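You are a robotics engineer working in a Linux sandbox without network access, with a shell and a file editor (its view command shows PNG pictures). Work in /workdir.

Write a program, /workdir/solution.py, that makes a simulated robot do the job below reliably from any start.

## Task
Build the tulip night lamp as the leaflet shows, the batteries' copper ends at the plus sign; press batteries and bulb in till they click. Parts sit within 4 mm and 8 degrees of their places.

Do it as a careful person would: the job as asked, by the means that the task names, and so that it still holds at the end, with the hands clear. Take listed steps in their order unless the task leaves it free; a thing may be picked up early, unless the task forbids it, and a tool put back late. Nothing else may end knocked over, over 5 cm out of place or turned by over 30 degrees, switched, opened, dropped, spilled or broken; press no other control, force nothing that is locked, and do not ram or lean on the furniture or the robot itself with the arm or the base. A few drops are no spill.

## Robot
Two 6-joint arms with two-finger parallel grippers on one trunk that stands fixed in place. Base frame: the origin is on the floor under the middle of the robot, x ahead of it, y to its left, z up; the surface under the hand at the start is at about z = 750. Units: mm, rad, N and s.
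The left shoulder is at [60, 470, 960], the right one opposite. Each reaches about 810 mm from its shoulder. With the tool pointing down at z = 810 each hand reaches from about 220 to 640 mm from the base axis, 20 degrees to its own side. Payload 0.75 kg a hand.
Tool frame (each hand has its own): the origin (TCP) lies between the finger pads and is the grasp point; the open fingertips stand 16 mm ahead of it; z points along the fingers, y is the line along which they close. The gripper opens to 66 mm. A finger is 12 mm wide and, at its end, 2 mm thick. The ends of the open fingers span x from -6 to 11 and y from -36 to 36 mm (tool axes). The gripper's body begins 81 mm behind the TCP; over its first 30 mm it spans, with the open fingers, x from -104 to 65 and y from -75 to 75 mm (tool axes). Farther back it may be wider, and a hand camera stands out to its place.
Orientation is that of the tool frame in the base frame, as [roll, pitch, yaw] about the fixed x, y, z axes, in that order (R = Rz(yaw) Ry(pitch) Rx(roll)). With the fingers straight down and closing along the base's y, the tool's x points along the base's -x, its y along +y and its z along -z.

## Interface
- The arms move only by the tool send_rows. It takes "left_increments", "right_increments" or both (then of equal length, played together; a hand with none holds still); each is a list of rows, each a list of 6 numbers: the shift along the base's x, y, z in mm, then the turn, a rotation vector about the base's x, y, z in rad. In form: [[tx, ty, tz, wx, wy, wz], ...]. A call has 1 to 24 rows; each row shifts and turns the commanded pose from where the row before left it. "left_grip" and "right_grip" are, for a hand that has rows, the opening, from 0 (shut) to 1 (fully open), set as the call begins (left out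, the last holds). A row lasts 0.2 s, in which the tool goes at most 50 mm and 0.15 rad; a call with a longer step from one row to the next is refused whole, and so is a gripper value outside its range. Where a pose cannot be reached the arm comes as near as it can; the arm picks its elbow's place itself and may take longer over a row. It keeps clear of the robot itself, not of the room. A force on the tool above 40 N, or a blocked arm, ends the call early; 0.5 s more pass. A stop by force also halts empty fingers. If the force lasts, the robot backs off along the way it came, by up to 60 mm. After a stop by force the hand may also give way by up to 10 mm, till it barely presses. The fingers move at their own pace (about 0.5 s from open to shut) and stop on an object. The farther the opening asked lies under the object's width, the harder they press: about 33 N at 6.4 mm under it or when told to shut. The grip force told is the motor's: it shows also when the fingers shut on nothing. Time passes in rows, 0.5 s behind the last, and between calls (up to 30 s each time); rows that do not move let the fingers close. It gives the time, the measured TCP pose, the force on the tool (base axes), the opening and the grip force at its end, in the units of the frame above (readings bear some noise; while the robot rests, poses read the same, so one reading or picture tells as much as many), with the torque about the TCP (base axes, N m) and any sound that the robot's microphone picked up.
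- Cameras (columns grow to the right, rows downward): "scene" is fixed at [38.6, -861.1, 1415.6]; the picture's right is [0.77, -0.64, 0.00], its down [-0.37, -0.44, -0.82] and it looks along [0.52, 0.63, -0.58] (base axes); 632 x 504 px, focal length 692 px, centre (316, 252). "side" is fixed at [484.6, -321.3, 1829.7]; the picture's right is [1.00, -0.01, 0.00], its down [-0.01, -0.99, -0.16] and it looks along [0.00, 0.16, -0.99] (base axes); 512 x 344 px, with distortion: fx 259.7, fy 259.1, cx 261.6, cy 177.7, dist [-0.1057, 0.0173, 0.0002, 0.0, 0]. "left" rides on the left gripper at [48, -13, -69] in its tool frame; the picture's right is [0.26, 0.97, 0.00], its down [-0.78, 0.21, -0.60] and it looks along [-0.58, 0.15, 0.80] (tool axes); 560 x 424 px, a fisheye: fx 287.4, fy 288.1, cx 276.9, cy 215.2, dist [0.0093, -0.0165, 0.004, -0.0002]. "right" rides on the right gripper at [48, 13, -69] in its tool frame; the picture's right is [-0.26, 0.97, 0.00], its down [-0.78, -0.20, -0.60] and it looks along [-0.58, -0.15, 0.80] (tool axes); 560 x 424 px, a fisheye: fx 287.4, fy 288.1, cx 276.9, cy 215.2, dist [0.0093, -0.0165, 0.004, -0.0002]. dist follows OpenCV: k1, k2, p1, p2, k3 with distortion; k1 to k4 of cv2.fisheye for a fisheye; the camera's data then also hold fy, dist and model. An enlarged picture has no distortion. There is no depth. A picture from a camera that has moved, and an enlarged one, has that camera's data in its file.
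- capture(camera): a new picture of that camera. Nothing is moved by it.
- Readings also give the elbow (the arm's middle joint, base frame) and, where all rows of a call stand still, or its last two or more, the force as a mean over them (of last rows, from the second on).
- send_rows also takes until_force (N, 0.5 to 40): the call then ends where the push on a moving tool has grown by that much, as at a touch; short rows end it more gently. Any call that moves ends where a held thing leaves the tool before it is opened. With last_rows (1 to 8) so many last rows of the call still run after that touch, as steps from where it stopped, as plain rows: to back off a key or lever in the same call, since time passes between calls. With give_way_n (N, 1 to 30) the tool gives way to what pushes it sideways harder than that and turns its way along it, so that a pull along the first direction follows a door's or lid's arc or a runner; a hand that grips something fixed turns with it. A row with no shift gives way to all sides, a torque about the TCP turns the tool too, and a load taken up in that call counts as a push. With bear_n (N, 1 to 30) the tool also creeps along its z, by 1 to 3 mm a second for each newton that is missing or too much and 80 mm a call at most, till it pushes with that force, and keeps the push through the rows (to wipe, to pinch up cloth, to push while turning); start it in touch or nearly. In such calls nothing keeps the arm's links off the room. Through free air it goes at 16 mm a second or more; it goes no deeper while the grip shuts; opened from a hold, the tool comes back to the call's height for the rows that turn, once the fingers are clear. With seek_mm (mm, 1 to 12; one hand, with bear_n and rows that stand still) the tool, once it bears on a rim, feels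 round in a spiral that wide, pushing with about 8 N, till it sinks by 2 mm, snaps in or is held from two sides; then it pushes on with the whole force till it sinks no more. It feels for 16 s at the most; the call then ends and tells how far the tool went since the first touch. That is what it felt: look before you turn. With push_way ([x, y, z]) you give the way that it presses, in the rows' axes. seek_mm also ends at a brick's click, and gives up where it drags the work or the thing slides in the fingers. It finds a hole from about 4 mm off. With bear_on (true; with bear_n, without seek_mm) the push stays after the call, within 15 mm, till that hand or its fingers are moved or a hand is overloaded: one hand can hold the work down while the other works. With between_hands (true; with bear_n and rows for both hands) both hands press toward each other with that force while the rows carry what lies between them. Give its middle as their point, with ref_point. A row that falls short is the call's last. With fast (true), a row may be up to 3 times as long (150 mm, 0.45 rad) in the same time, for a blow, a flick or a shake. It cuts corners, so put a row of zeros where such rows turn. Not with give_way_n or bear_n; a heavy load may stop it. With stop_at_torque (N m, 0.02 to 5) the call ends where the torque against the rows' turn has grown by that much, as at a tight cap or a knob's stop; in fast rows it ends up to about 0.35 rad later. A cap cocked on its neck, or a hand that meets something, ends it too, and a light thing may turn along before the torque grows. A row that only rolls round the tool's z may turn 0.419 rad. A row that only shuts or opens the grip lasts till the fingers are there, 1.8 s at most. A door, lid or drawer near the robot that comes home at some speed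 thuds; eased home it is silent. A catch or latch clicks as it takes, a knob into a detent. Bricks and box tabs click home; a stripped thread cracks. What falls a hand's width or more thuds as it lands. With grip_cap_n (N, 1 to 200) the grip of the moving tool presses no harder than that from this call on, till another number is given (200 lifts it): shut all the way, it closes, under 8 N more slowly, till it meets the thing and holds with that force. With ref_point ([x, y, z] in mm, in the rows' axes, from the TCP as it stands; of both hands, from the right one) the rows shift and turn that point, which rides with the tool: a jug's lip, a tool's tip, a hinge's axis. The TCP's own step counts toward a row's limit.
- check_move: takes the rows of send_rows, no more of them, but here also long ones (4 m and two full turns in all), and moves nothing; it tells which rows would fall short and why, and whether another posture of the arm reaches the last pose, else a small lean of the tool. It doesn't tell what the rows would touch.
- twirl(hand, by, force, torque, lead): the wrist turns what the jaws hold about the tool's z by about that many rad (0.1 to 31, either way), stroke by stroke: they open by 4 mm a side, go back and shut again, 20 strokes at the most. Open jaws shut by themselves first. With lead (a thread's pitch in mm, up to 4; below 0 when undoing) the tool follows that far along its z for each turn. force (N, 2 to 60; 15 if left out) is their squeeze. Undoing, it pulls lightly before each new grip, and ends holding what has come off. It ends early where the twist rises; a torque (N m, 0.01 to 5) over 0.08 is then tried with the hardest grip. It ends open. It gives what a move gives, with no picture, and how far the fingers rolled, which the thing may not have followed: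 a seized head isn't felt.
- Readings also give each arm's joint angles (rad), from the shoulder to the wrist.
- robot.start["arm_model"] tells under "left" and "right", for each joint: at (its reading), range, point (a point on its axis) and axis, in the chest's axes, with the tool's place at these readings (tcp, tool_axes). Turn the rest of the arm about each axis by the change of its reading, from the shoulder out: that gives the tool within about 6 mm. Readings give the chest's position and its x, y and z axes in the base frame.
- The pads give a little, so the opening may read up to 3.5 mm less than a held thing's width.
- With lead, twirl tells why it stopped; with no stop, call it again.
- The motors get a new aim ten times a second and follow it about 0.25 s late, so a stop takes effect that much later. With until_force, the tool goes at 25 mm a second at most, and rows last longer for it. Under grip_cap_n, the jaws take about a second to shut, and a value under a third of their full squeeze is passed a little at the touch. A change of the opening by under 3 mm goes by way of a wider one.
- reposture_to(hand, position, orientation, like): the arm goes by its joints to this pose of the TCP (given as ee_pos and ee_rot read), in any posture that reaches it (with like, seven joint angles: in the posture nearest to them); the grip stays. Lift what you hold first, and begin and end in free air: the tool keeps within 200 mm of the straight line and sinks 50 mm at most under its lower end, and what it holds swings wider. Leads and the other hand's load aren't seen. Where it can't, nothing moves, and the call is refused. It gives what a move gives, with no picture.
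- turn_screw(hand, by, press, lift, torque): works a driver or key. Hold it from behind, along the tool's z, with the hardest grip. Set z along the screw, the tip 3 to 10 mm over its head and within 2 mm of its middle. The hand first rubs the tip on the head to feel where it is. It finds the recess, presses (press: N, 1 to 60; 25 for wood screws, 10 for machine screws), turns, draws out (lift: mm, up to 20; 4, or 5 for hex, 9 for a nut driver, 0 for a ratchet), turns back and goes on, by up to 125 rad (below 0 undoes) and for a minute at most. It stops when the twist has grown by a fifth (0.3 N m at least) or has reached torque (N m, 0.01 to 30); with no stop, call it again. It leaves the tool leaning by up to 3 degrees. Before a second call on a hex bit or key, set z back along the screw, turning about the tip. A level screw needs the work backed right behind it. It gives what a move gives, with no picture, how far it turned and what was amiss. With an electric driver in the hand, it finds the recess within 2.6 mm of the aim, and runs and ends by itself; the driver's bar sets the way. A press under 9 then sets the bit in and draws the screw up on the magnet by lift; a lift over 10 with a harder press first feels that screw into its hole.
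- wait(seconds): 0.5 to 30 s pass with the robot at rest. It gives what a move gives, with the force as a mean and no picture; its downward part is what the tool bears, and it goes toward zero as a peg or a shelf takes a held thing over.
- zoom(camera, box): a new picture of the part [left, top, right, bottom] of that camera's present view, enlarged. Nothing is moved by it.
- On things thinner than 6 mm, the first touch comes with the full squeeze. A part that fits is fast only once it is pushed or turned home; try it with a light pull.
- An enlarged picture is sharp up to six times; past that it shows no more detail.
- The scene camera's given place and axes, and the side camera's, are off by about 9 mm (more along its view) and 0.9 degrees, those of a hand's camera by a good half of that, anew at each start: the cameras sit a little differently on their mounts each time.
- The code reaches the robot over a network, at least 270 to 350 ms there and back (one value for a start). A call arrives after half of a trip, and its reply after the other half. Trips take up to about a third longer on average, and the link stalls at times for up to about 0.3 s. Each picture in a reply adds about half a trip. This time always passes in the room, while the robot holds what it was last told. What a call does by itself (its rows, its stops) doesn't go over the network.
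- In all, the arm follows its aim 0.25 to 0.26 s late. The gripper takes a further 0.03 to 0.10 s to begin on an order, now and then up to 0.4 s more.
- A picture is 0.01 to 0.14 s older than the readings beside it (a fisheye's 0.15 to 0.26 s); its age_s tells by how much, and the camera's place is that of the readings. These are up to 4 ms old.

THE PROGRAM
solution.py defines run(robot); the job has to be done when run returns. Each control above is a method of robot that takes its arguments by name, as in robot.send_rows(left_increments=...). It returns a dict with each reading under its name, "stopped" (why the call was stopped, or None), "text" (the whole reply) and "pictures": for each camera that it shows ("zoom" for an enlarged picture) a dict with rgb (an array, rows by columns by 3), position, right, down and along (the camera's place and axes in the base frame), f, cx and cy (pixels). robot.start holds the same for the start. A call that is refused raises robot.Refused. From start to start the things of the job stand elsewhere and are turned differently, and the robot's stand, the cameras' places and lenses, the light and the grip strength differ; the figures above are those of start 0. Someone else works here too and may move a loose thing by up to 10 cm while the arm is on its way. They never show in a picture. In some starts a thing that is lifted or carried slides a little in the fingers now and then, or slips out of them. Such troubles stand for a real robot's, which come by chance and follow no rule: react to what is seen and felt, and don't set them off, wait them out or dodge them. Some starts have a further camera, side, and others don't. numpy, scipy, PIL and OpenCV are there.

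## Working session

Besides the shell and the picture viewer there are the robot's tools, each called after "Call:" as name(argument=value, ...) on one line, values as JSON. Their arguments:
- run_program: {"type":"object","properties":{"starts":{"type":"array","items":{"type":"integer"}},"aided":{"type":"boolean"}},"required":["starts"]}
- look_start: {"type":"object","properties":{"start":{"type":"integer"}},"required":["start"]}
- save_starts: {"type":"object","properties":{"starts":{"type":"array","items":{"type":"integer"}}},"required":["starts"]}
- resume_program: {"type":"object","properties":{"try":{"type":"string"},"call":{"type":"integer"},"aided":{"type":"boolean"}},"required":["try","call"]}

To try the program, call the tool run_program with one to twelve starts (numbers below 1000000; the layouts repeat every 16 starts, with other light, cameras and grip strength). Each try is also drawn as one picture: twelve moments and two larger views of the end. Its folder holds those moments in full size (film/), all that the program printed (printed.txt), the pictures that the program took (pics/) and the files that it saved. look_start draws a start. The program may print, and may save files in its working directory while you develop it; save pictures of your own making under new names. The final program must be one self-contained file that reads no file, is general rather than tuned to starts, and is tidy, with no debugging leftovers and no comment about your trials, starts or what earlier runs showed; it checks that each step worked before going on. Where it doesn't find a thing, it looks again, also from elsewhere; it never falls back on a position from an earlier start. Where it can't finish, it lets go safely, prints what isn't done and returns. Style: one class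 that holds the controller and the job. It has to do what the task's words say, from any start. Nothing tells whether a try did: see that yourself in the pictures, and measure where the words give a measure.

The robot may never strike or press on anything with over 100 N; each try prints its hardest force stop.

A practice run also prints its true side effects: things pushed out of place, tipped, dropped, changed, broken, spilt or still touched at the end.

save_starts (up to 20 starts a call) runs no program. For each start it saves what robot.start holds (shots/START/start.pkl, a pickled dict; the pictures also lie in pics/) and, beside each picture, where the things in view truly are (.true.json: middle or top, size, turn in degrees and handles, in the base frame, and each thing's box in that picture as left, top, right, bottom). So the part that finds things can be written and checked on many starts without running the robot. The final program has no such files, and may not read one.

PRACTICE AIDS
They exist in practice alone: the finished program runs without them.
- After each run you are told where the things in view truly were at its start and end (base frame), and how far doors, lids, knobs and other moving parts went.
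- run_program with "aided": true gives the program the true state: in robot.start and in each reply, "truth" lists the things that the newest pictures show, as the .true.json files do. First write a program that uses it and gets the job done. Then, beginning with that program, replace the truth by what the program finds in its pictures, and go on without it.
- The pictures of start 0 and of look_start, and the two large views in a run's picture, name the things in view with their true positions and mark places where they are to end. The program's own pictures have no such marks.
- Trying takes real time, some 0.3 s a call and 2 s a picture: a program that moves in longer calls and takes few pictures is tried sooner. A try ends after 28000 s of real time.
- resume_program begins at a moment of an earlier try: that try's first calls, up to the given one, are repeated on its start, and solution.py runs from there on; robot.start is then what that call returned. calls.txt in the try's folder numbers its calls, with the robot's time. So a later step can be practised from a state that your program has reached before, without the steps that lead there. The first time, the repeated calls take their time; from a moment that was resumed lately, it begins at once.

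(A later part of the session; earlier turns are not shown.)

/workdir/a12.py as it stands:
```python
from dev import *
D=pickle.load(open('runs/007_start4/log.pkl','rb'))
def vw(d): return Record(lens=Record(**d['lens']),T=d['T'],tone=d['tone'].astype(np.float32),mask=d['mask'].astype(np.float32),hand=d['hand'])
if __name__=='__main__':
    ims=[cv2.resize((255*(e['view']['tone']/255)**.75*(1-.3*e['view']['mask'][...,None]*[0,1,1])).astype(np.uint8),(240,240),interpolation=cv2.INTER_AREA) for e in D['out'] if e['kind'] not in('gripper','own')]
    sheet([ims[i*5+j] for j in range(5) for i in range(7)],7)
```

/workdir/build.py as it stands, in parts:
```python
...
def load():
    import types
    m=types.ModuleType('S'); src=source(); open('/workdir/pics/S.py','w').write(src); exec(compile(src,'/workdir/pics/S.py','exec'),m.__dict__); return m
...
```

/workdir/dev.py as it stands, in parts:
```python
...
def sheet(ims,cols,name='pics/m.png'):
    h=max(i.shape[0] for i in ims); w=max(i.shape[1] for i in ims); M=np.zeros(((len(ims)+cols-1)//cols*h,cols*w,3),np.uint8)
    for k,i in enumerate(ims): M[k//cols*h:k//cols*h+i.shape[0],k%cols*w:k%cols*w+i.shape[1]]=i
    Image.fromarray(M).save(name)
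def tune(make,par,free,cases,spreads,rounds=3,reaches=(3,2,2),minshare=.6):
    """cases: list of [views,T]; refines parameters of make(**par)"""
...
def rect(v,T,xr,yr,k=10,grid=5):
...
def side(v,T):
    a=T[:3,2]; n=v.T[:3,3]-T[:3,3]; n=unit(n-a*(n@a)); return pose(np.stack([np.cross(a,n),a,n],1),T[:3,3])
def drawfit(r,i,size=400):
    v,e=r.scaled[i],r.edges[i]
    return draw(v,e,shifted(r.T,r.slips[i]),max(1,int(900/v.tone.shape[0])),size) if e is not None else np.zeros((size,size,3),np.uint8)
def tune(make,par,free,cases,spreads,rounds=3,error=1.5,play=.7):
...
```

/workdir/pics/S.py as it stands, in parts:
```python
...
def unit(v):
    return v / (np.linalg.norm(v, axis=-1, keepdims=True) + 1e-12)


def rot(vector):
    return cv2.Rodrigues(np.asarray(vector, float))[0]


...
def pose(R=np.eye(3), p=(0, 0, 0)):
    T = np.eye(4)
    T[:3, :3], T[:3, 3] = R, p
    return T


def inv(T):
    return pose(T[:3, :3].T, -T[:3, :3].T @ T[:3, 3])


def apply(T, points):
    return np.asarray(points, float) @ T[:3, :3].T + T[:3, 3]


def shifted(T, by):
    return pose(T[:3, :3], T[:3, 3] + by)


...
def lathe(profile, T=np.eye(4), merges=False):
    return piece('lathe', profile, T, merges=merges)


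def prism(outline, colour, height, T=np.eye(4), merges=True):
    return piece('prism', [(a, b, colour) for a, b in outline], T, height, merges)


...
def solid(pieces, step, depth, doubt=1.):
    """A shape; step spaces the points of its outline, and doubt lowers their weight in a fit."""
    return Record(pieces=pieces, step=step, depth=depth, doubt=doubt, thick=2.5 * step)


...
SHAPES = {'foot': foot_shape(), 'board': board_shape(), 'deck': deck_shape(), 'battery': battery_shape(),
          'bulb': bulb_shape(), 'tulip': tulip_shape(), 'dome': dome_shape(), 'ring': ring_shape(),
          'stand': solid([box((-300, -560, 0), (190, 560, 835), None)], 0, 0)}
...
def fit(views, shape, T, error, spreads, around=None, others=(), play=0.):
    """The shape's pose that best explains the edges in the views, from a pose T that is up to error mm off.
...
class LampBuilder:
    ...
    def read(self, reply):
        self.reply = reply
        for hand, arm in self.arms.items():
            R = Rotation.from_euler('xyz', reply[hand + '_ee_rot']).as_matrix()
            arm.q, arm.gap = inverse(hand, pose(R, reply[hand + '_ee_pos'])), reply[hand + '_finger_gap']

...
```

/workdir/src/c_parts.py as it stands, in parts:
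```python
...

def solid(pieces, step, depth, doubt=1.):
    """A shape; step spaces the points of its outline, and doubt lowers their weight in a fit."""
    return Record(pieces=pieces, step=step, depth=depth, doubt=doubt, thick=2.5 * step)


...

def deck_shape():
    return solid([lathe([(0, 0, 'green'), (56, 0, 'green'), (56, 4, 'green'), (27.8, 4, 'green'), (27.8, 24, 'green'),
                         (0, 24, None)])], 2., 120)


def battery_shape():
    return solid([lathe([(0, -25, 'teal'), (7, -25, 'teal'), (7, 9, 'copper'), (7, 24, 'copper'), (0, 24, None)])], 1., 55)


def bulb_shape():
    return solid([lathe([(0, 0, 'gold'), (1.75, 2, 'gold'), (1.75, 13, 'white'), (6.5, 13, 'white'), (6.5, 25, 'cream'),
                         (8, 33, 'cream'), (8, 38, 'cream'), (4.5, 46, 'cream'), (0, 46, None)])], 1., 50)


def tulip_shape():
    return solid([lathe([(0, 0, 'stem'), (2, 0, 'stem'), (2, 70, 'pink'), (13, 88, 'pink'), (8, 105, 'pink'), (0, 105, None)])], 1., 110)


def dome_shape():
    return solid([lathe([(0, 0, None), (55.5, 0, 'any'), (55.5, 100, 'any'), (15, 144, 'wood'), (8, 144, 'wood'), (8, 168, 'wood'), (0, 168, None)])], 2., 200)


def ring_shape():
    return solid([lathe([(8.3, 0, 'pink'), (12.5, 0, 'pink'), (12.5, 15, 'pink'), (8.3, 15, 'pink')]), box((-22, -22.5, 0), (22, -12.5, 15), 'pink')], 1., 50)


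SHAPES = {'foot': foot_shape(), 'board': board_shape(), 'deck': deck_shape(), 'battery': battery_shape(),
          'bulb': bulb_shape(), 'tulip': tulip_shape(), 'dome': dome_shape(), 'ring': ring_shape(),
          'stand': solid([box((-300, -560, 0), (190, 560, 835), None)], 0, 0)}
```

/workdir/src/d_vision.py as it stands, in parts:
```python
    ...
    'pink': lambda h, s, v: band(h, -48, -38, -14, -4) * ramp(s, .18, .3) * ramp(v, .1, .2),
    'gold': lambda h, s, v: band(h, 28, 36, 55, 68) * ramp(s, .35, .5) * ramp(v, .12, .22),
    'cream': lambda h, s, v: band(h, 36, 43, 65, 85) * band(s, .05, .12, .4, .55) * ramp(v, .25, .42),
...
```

View /workdir/pics/m.png

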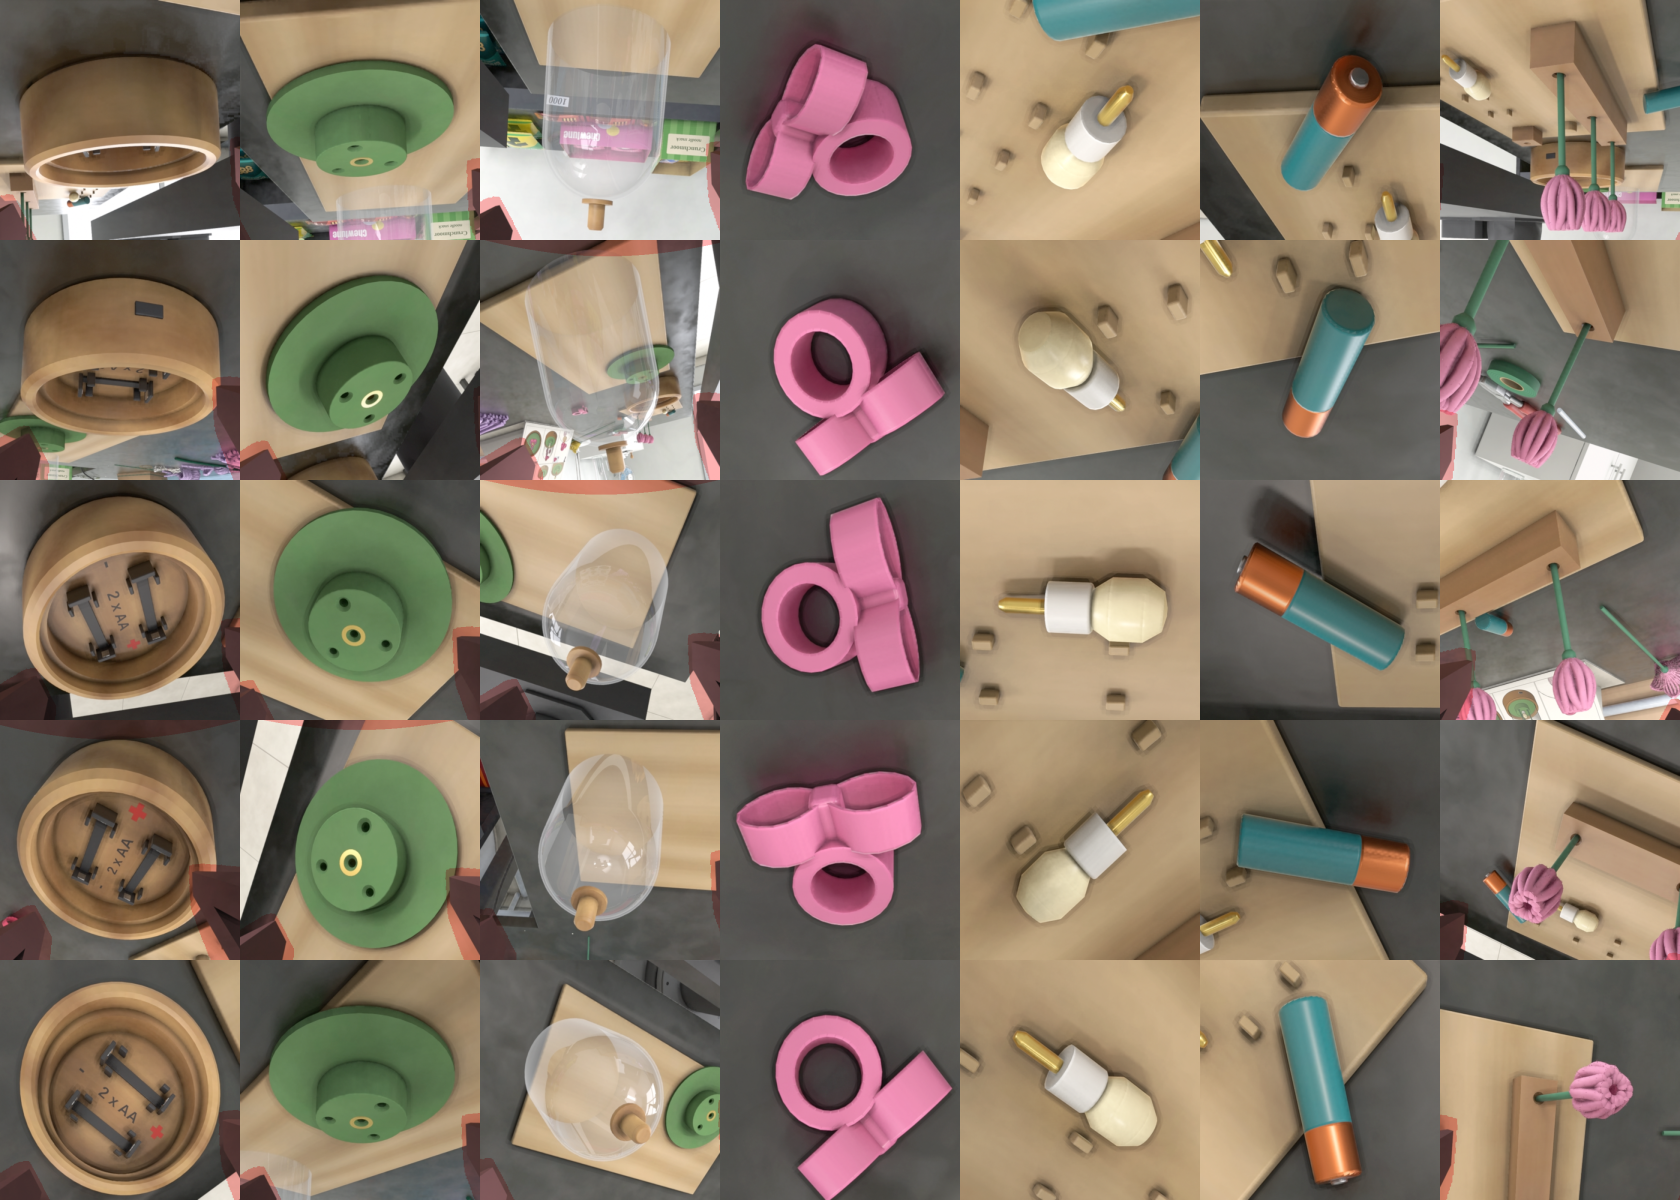

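View /workdir/start0/pics/000_scene.png

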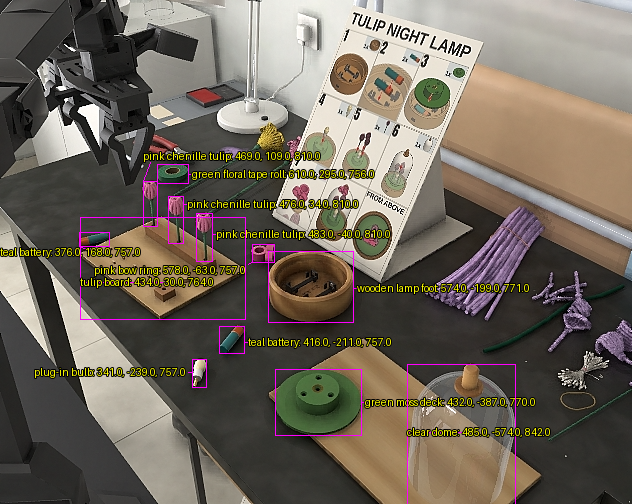

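```bash
cd /workdir && cat > a14.py <<'EOF'
from a12 import *
P=pickle.load(open('pics/poses7.pkl','rb'))
def case(kind): return [[vw(e['view']) for e in D['out'] if e['kind']==kind],P[kind]]
def bulb(tip=-1,pr=2,z1=13,cr=6.5,z2=25,r2=5.5,z3=30,R=8.1,z4=39.5,rt=5,top=45):
    return solid([lathe([(0,tip,'gold'),(.9,tip,'gold'),(pr,tip+2,'gold'),(pr,z1,'white'),(cr,z1,'white'),(cr,z2,'white'),(r2,z2,'cream'),(R,z3,'cream'),(R,z4,'cream'),(rt,top,'cream'),(0,top,None)])],1.,50)
def battery(r=7.1,z0=-25,z1=10,z2=24.5,c=.7):
    return solid([lathe([(0,z0,'teal'),(r-c,z0,'teal'),(r,z0+c,'teal'),(r,z1,'copper'),(r,z2-c,'copper'),(r-c,z2,'copper'),(0,z2,None)])],1.,55)
def tulip(r=2,z1=70,rc=3.9,z2=75,r3=8.5,r4=11.5,r5=12.6,r6=11.7,r7=9.8,r8=8,top=105):
    return solid([lathe([(0,0,'stem'),(r,0,'stem'),(r,z1,'stem'),(rc,z1,'stem'),(rc,z2,'pink'),(r3,80,'pink'),(r4,85,'pink'),(r5,91,'pink'),(r6,97,'pink'),(r7,102,'pink'),(r8,top,'pink'),(0,top,None)])],1.,110)
def disc(x,y,z,r,colour): return lathe([(0,0,None),(r,0,None),(r,.02,colour),(0,.02,None)],pose(p=(x,y,z)))
def ring(ro=12.6,ri=8.2,h=15,y0=-11,y1=-22.5,cx=12,a=11,b=7.5,zc=7.5):
    t=np.arange(16)*np.pi/8
    loops=[prism(np.c_[s*cx+a*np.cos(t),zc+b*np.sin(t)],'pink',y0-y1,pose(rot(X*np.pi/2),(0,y0,0))) for s in(-1,1)]
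    return solid([lathe([(ri,0,'pink'),(ro,0,'pink'),(ro,h,'pink'),(ri,h,'pink')],merges=True)]+loops,1.,50)
if __name__=='__main__':
    import inspect
    ims=[]
    for kind,make,fixed,sp in (('bulb',bulb,['z1'],[10]*3+[.2]*3),('battery',battery,['z0'],[10]*3+[.2]*3),('tulip',tulip,['top'],[10]*3+[.05,.05,.1]),('ring',ring,['h'],[10]*3+[.02,.02,.1])):
        par={k:v.default for k,v in inspect.signature(make).parameters.items()}; c=case(kind)
        c[1]=fit(c[0],make(**par),c[1],4,sp,play=.7).T
        par=tune(make,par,[k for k in par if k not in fixed],[c],sp,4); print(kind,c[1][:3,3],c[1][:3,2])
        r=fit(c[0],make(**par),c[1],1.5,sp,play=.7); ims+=[drawfit(r,i,300) for i in range(5)]; P[kind]=r.T
    sheet(ims,5); pickle.dump(P,open('pics/poses7b.pkl','wb'))
EOF
time python3 a14.py
```

```text
[0.9  0.65 0.71 0.75 0.88] {'tip': -1.09, 'pr': 2.06, 'cr': 6.44, 'z2': 24.77, 'r2': 5.92, 'z3': 30.46, 'R': 7.98, 'z4': 39.3, 'rt': 5.01, 'top': 44.12}
bulb [293.28 176.67 763.37] [ 0.09 -0.99  0.09]
[0.56 0.52 0.67 0.79 0.9 ] {'r': 7.03, 'z1': 9.07, 'z2': 23.59, 'c': 0.19}
battery [279.34 213.06 764.68] [0.53 0.85 0.01]
[0.68 0.7  0.72 0.47 0.6 ] {'r': 1.94, 'z1': 69.96, 'rc': 2.37, 'z2': 74.83, 'r3': 8.8, 'r4': 11.33, 'r5': 12.43, 'r6': 11.07, 'r7': 9.77, 'r8': 8.27}
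tulip [361.89 173.42 756.43] [0.05 0.   1.  ]
[0.85 0.98 0.98 0.85 0.98] {'ro': 13.57, 'ri': 8.86, 'y0': -11.69, 'y1': -23.75, 'cx': 11.84, 'a': 10.69, 'b': 7.59, 'zc': 9.83}
ring [ 493.28 -147.99  751.09] [-0.  0.  1.]
real	0m20.913s
user	0m19.848s
sys	0m2.094s
```

View /workdir/pics/m.png

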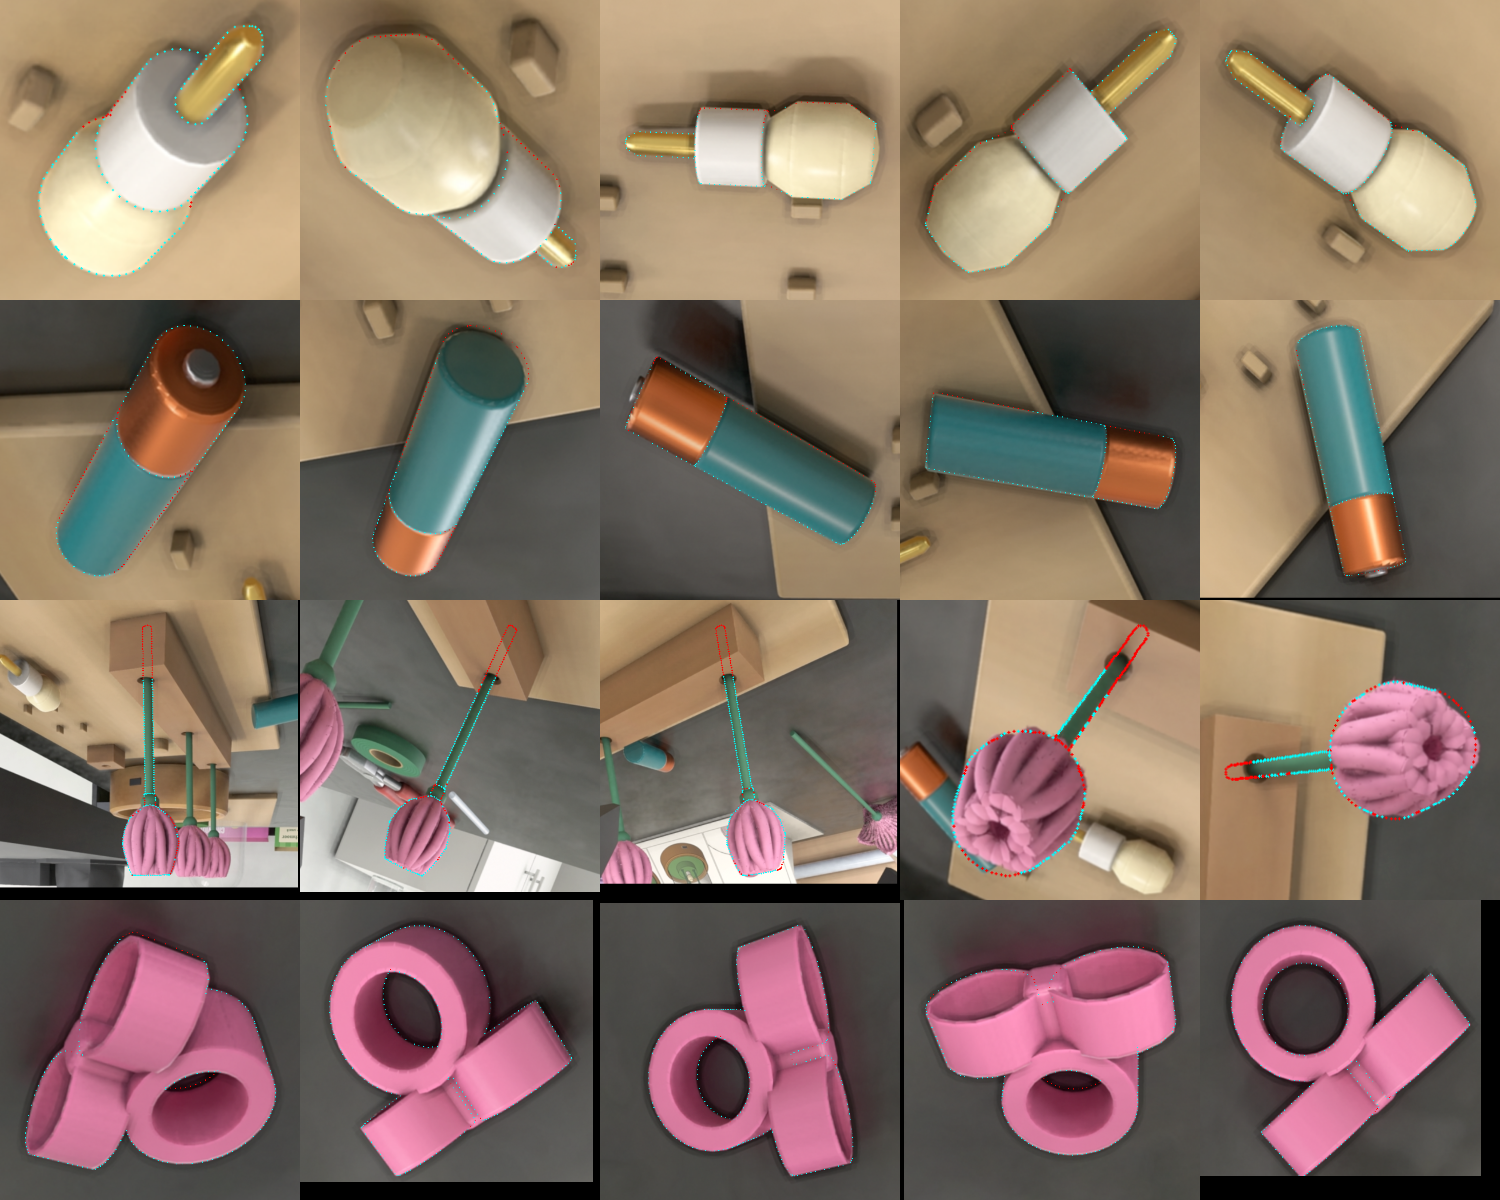

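```bash
cd /workdir && cat > a15.py <<'EOF'
from a14 import *
import inspect
P=pickle.load(open('pics/poses7b.pkl','rb'))
def case(kind): return [[vw(e['view']) for e in D['out'] if e['kind']==kind],P[kind]]
r=None; ims=[]
c=case('ring'); par=dict(ro=13.3,ri=8.7,h=15,y0=-11.5,y1=-23.3,cx=11.6,a=10.5,b=7.5,zc=9); sp=[10]*3+[.01,.01,.1]
par=tune(ring,par,list(par),[c],sp,5,play=.4); print(c[1][:3,3],c[1][:3,2]); r=fit(c[0],ring(**par),c[1],1.5,sp,play=.4); print(np.array(r.slips))
V=c[0]; i=3; T=shifted(r.T,r.slips[i]); ims.append(rect(V[i],T@pose(rot(X*np.pi/2),(0,par['y1'],0)),(-25,25),(-4,22),9))
ims.append(rect(V[4],shifted(r.T,r.slips[4])@pose(p=Z*par['h']),(-25,25),(-28,17),9))
c=case('deck'); r=fit(c[0],SHAPES['deck'],c[1],2,[10]*3+[.005,.005,.1],play=.5); V=c[0]
for i in (3,2): ims.append(rect(V[i],shifted(r.T,r.slips[i])@pose(p=Z*24),(-30,30),(-30,30),8))
T=shifted(r.T,r.slips[0]); ims.append(rect(V[0],side(V[0],T),(-60,60),(-15,35),5))
sheet(ims,3)
EOF
time python3 a15.py
```

```text
[0.87 0.99 0.98 0.91 0.97] {'ro': 13.58, 'ri': 8.74, 'h': 14.0, 'y0': -11.65, 'y1': -23.71, 'cx': 11.81, 'a': 10.65, 'b': 7.49, 'zc': 9.0}
[ 493.2  -148.    752.15] [-0.01  0.    1.  ]
[[-0.02  0.11  0.  ]
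 [-0.37  0.22 -0.54]
 [ 0.36 -0.16  0.23]
 [-0.26  0.09  0.12]
 [ 0.08  0.05  0.13]]
real	0m16.683s
user	0m14.303s
sys	0m1.960s
```

View /workdir/pics/m.png

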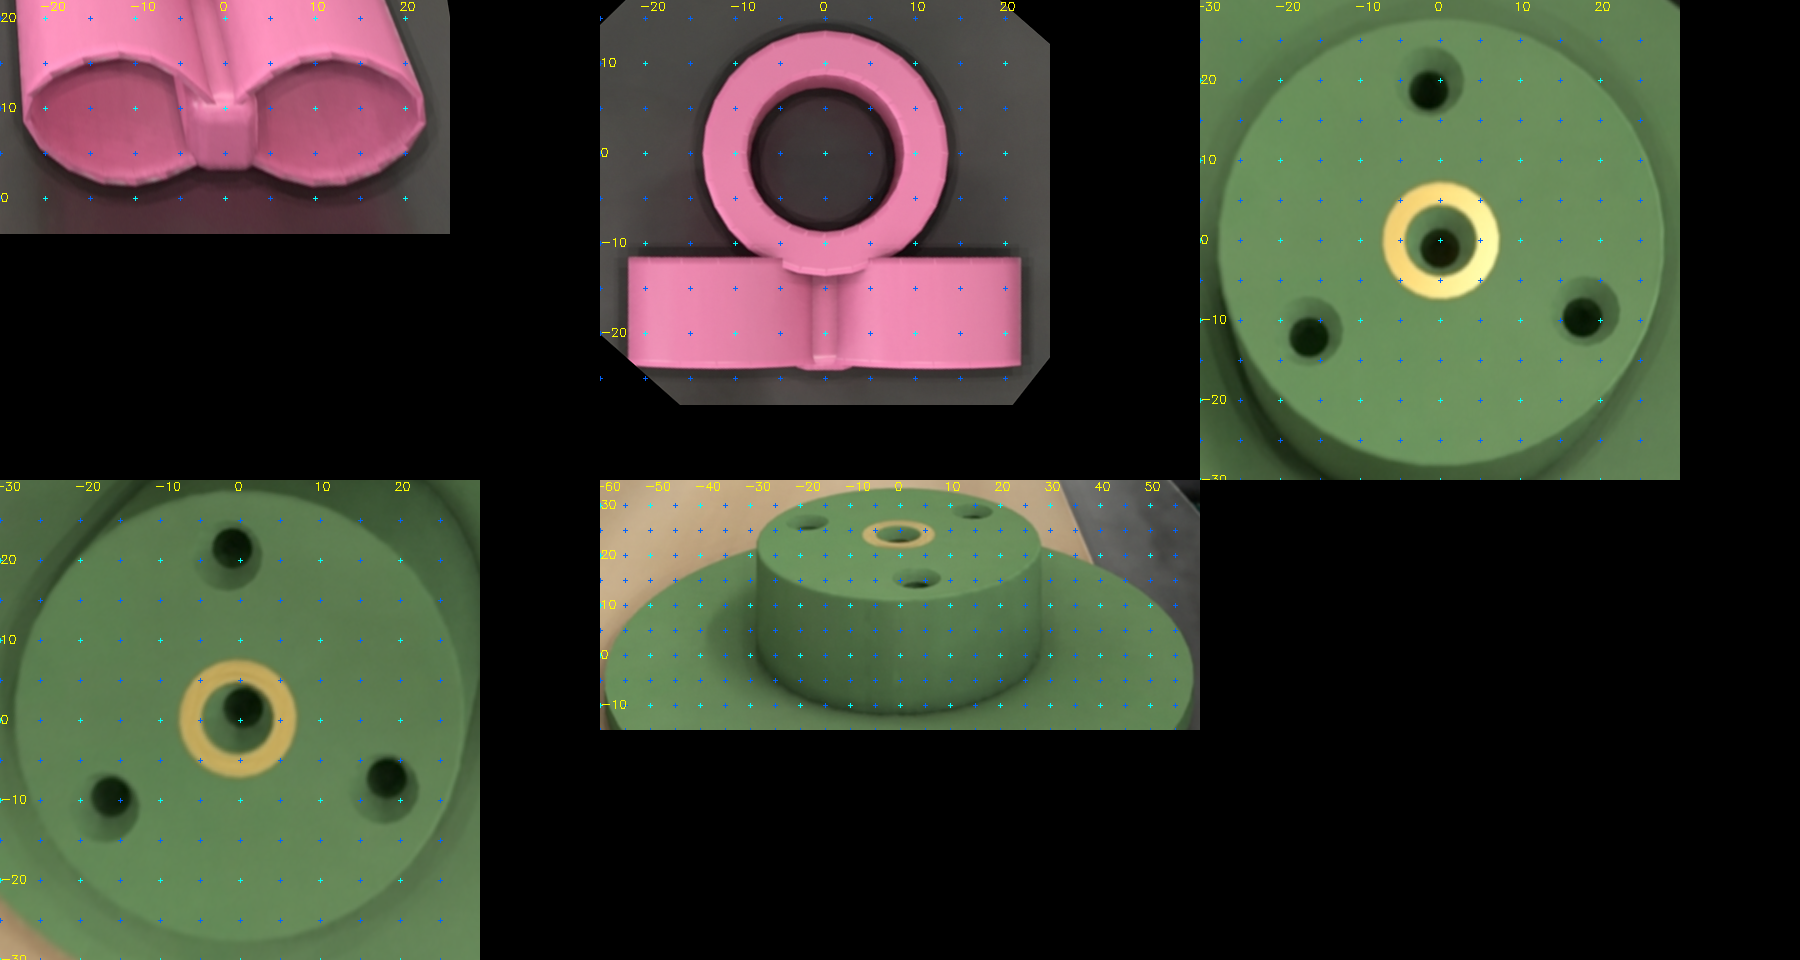

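```bash
cd /workdir && sed -i "s/'gold': lambda h, s, v: band(h, 28, 36, 55, 68) \* ramp(s, .35, .5)/'gold': lambda h, s, v: band(h, 28, 36, 62, 75) * ramp(s, .22, .4)/" src/d_vision.py && cat > a16.py <<'EOF'
from a14 import *
import inspect
P=pickle.load(open('pics/poses7b.pkl','rb'))
def case(kind): return [[vw(e['view']) for e in D['out'] if e['kind']==kind],P[kind]]
def deck(R=56,t=4,hr=27.8,top=24,go=7.2,gi=4.4,br=2.4,bz=20,at=20,hz=20,hb=2.4):
    pieces=[lathe([(br,0,None),(R,0,'green'),(R,t,'green'),(hr,t,'green'),(hr,top,'green'),(27,top,None),(26,top,None),(26,17,None),(14,17,None),(14,top,None),(13,top,'green'),(go,top,'gold'),(gi,top,'green'),(br,bz,'hole')])]
    pieces+=[lathe([(hb,17,None),(6,17,None),(6,top,None),(4.3,top,'green'),(hb,hz,'hole')],pose(p=rot(Z*np.radians(a))@X*at)) for a in (90,210,330)]
    return solid(pieces,2.,120)
def dome(R=55.5,z0=0,zs=85,zt=140,cr=15,c0=139.5,c1=143.3,kr=7.8,k1=166,kt=6,top=168):
    a=np.linspace(0,np.arccos(cr/R),7)
    glass=[(R*np.cos(t),zs+(zt-zs)*np.sin(t),'any') for t in a[:-1]]+[(cr,zs+(zt-zs)*np.sin(a[-1]),None)]
    return solid([lathe([(R-2,z0,None),(R,z0,'any')]+glass+[(cr,zt-4,None),(R-2,zs,None)]),lathe([(0,c0,'wood'),(cr,c0,'wood'),(cr,c1,'wood'),(kr,c1,'wood'),(kr,k1,'wood'),(kt,top,'wood'),(0,top,None)])],2.,200)
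if __name__=='__main__':
    ims=[]
    for kind,make,fixed,sp in (('deck',deck,['top'],[10]*3+[.01,.01,.1]),('dome',dome,['top'],[10]*3+[.01,.01,.1])):
        par={k:v.default for k,v in inspect.signature(make).parameters.items()}; c=case(kind)
        c[1]=fit(c[0],make(**par),c[1],4,sp,play=.7).T
        par=tune(make,par,[k for k in par if k not in fixed],[c],sp,5,error=2.5); print(kind,c[1][:3,3],c[1][:3,2])
        r=fit(c[0],make(**par),c[1],1.5,sp,play=.7); ims+=[drawfit(r,i,380) for i in range(5)]; P[kind]=r.T; print(np.array(r.slips))
    sheet(ims,5); pickle.dump(P,open('pics/poses7c.pkl','wb'))
EOF
time python3 a16.py
```

```text
[0.92 0.81 0.91 0.88 0.89] {'R': 56.11, 't': 3.99, 'hr': 27.84, 'go': 7.21, 'gi': 4.48, 'br': 2.15, 'bz': 20.58, 'at': 20.09, 'hz': 20.92, 'hb': 1.98}
deck [ 294.01 -323.68  759.84] [-0.  0.  1.]
[[ 0.43 -0.19 -0.4 ]
 [ 0.39 -0.12  0.63]
 [ 0.22 -0.56 -0.07]
 [-0.39  0.4   0.58]
 [ 0.05 -0.37 -0.6 ]]
[0.92 0.88 0.96 0.98 0.99] {'R': 55.48, 'z0': 0.34, 'zs': 85.8, 'zt': 141.03, 'cr': 14.95, 'c0': 139.02, 'c1': 142.66, 'kr': 7.89, 'k1': 165.08, 'kt': 5.79}
dome [ 316.61 -510.09  759.87] [-0.01  0.    1.  ]
[[ 0.15 -0.34 -0.71]
 [ 0.82 -0.84  0.88]
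 [-0.23 -0.06  0.17]
 [-0.34 -0.67 -0.7 ]
 [-0.36  0.58  0.22]]
real	0m25.479s
user	0m23.780s
sys	0m1.914s
```

View /workdir/pics/m.png

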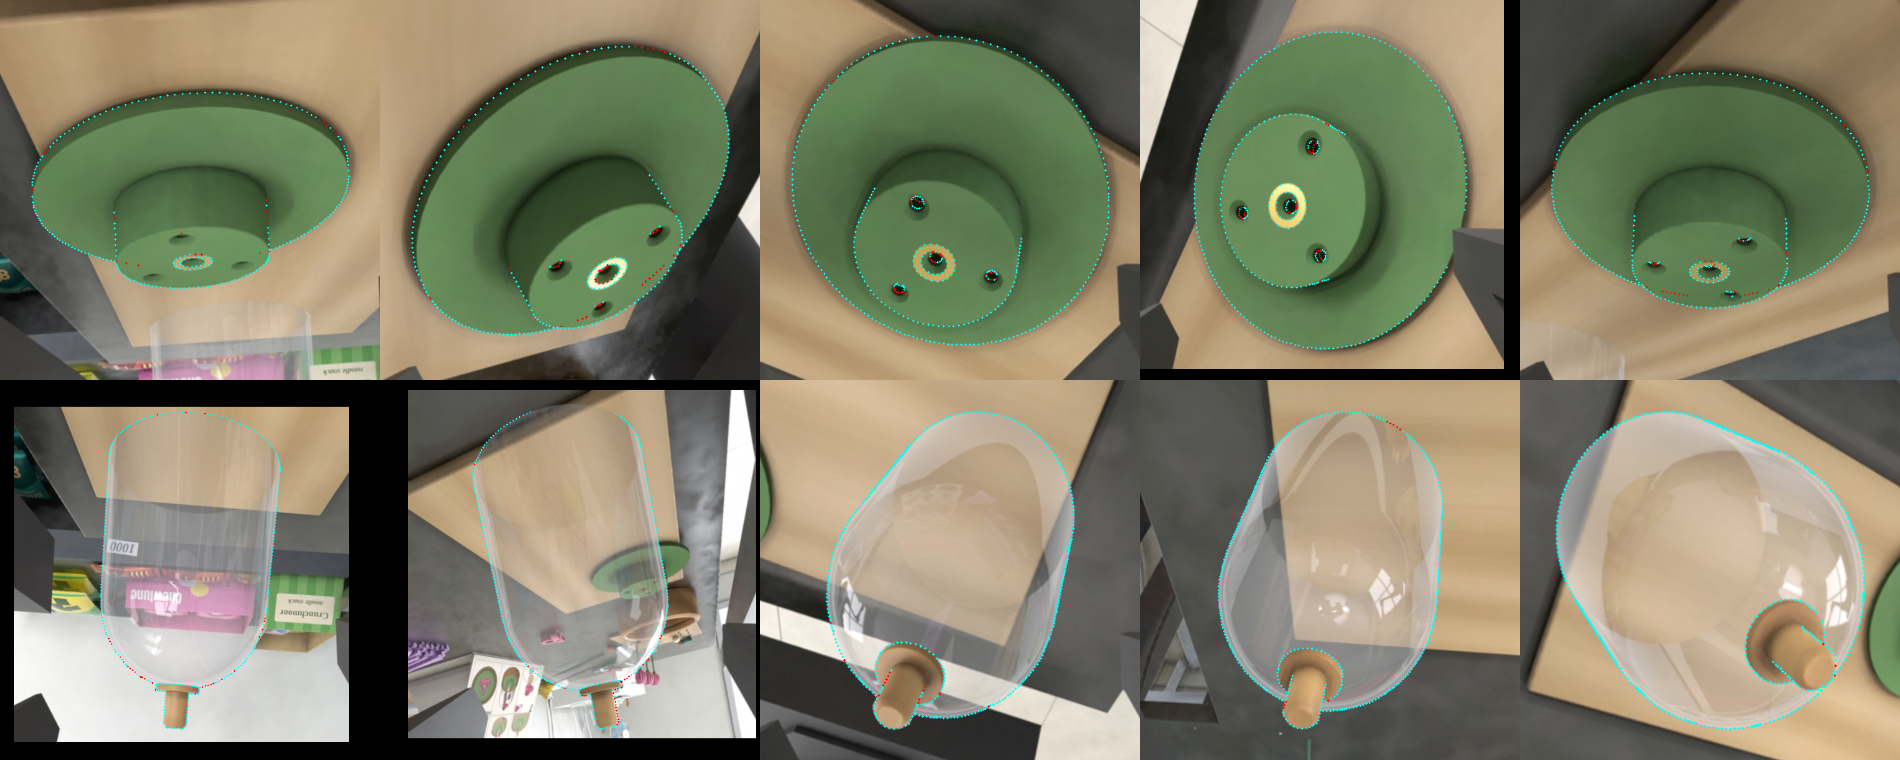

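```bash
cd /workdir && cat > a17.py <<'EOF'
from a14 import *
P=pickle.load(open('pics/poses7c.pkl','rb'))
V=[vw(e['view']) for e in D['out'] if e['kind']=='foot']
r=fit(V,SHAPES['foot'],P['foot'],3,[10]*3+[.02,.02,.1],play=.7); print(r.T[:3,3],r.T[:3,2],np.round(r.shares,2),D['foot'][:3,3]); print(np.array(r.slips))
for v in V:
    s=fit([v],SHAPES['foot'],r.T,2,[10]*3+[.05,.05,.1]); d=s.T[:3,3]-r.T[:3,3]; u=unit(r.T[:3,3]-v.T[:3,3]); print(np.linalg.norm(r.T[:3,3]-v.T[:3,3]).round(),d,(d@u).round(2),s.T[:3,2]*57)
EOF
python3 a17.py; grep -A30 "left sees" runs/007_start4/printed.txt | cut -c1-150
```

```text
[ 300.28 -134.87  749.64] [-0. -0.  1.] [0.57 0.79 0.8  0.84 0.91] [ 299.75 -134.66  750.  ]
[[ 0.31 -0.26  0.49]
 [-0.65  0.96  0.74]
 [ 0.51  0.39  0.03]
 [-0.74 -0.61  0.14]
 [ 0.06  0.    0.54]]
242.0 [0.14 0.13 0.42] -0.09 [-0.3 -0.2 57. ]
212.0 [-0.66  0.86  0.71] -1.29 [-0.16  0.08 57.  ]
219.0 [0.5  0.35 0.01] -0.36 [-0.21  0.08 57.  ]
194.0 [-0.68 -0.58  0.11] -0.59 [-0.3  -0.07 57.  ]
235.0 [ 0.   -0.06  0.49] -0.46 [ 0.02  0.15 57.  ]
left sees foot [-0.51  5.39  0.    0.    0.   -0.02] board [ 6.01  5.09  0.    0.    0.   -0.02]
right [-0.   -0.34 -0.15  3.39 -3.81  1.49 -1.41  2.95  1.93 -0.05 -0.43 -0.22]
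left [ 0.    0.09 -0.18  1.15 -1.78  1.09 -2.24 -2.65 -0.42  0.25  0.18  0.24]
right foot [-0.32  0.18 -0.58 -0.38 -0.12 -0.1 ]
right foot [ 2.05  0.03 -0.38 -0.4  -0.56  0.39]
right foot [-1.49 -0.73  0.42 -0.11 -0.1   0.22]
right foot [ 0.61 -0.11 -0.49 -2.19 -1.25  0.63]
right foot [-0.88  0.01 -1.07 -1.28 -0.51  0.04]
right foot [-0.83 -1.31 -1.42 -0.72  0.36 -0.35]
right foot [ 0.62  1.85  2.12 -0.08 -0.04  0.04]
right foot [-0.98  0.68  0.85 -0.64 -1.    0.42]
right foot [ 1.29 -0.26 -0.47 -1.11 -1.69 -0.58]
right board [-0.03 -0.8   1.08  0.13  0.05 -0.2 ]
right board [ 0.03  0.82  1.77  0.21 -0.13 -0.03]
left board [ 0.76 -0.16  0.47 -1.07  0.39 -0.16]
left board [ 0.03 -0.6   0.17 -2.14 -0.38 -0.43]
left board [-1.08 -0.77  0.64 -1.13  0.44 -0.38]
left board [-1.35  0.86 -1.13 -0.64  0.36  0.83]
left board [-0.16  0.65  0.56 -0.06  0.98  0.4 ]
left board [ 1.17  0.04 -0.15 -1.03 -0.05 -0.91]
left board [ 0.71 -0.14  0.68 -1.51 -0.11  0.23]
left foot [-0.46 -1.57 -0.45 -0.69 -0.15 -0.03]
left foot [ 0.6   0.21 -0.44 -0.63 -0.5  -0.03]
left foot [-0.09  1.75  0.47  0.7   0.04  0.01]
foot [-9.33 -3.63  0.    0.    0.    0.02] board [-0.25  8.35  0.    0.    0.    0.01]
foot right [-0.3   0.9  -0.32] miss [-1.96  0.26 -0.98]
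foot right [ 0.45 -0.76 -0.47] miss [-2.57 -1.63 -6.01]
foot right [-0.6  -0.19 -0.77] miss [-1.06  0.62 -6.81]
foot right [ 0.57  0.34 -0.75] miss [2.12 2.3  5.61]
foot right [ 0.13 -0.25 -0.96] miss [-0.91  1.83  1.06]
deck right [-0.   -0.91 -0.41] miss [1.65 1.25 1.42]
```

```bash
cd /workdir && python3 - <<'EOF'
s=open('src/c_parts.py').read()
a=s.index('def deck_shape'); b=s.index("SHAPES = ")
s=s[:a]+'''def deck_shape():
    body = lathe([(2.2, 0, None), (56.1, 0, 'green'), (56.1, 4, 'green'), (27.8, 4, 'green'), (27.8, 24, 'green'),
                  (27, 24, None), (26, 24, None), (26, 17, None), (14, 17, None), (14, 24, None), (13, 24, 'green'),
                  (7.2, 24, 'gold'), (4.5, 24, 'green'), (2.2, 20.7, 'hole')])
    bush = [(2.2, 17, None), (6, 17, None), (6, 24, None), (4.3, 24, 'green'), (2.2, 20.7, 'hole')]
    return solid([body] + [lathe(bush, pose(p=hole)) for hole in DECK_HOLES], 2., 120)


def battery_shape():
    return solid([lathe([(0, -25, 'teal'), (6.7, -25, 'teal'), (7.05, -24.6, 'teal'), (7.05, 9.1, 'copper'),
                         (7.05, 23.2, 'copper'), (6.7, 23.6, 'copper'), (0, 23.6, None)])], 1., 55)


def bulb_shape():
    return solid([lathe([(0, 0, 'gold'), (.9, 0, 'gold'), (2.05, 2, 'gold'), (2.05, 14.1, 'white'),
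                         (6.45, 14.1, 'white'), (6.45, 25.9, 'white'), (5.9, 25.9, 'cream'), (8, 31.5, 'cream'),
                         (8, 40.4, 'cream'), (5, 45.2, 'cream'), (0, 45.2, None)])], 1., 50)


def tulip_shape():
    head = [(3.9, 75), (8.8, 80), (11.3, 85), (12.4, 91), (11.2, 97), (9.8, 102), (8.2, 105)]
    return solid([lathe([(0, 0, 'stem'), (1.95, 0, 'stem'), (1.95, 69, 'stem')] + [(r, z, 'pink') for r, z in head]
                        + [(0, 105, None)])], 1., 110)


def dome_shape():
    crown = [(55.5 * np.cos(a), 85.5 + 55.5 * np.sin(a), 'any') for a in np.linspace(0, 1.08, 6)]
    return solid([lathe([(0, 0, None), (55.5, 0, 'any')] + crown + [(15, 138.9, None), (0, 138.9, None)]),
                  lathe([(0, 139, 'wood'), (15, 139, 'wood'), (15, 142.7, 'wood'), (7.9, 142.7, 'wood'),
                         (7.9, 165.1, 'wood'), (5.8, 168, 'wood'), (0, 168, None)])], 2., 200)


def ring_shape():
    a = np.arange(16) * np.pi / 8
    loops = [prism(np.c_[x + 10.65 * np.cos(a), 9 + 7.5 * np.sin(a)], 'pink', 12.05,
                   pose(rot(X * np.pi / 2), Y * -11.65)) for x in (-11.8, 11.8)]
    tube = lathe([(8.75, 0, 'pink'), (13.55, 0, 'pink'), (13.55, 14, 'pink'), (8.75, 14, 'pink')], merges=True)
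    return solid([tube] + loops, 1., 50)


'''+s[b:]
s=s.replace("\n\ndef solid(","\nDECK_HOLES = [rot(Z * a) @ X * 20.1 for a in np.radians([90, 210, 330])]\n\n\ndef solid(",1)
open('src/c_parts.py','w').write(s)
EOF
cat > a18.py <<'EOF'
from a12 import *
ims=[]
for e in D['out']:
    if e['kind']=='gripper':
        v=vw(e['view']); T=e['tool']; eye=apply(inv(T),v.T[:3,3]); print(e['gap'],eye)
        if abs(eye[0])>abs(eye[1]): P=T@pose(np.stack([Y,-Z,-X],1))
        else: P=T@pose(np.stack([X,-Z,Y],1))
        v.tone=255*(v.tone/255)**.6
        ims.append(rect(v,P,(-115,115),(-25,175),3.6,10))
sheet(ims,2)
EOF
python3 a18.py
```

```text
65.8 [  -7.34  335.34 -139.43]
65.8 [-287.18  -16.26 -129.32]
20.1 [ -11.9   341.32 -162.48]
20.1 [-293.14  -34.48 -131.98]
```

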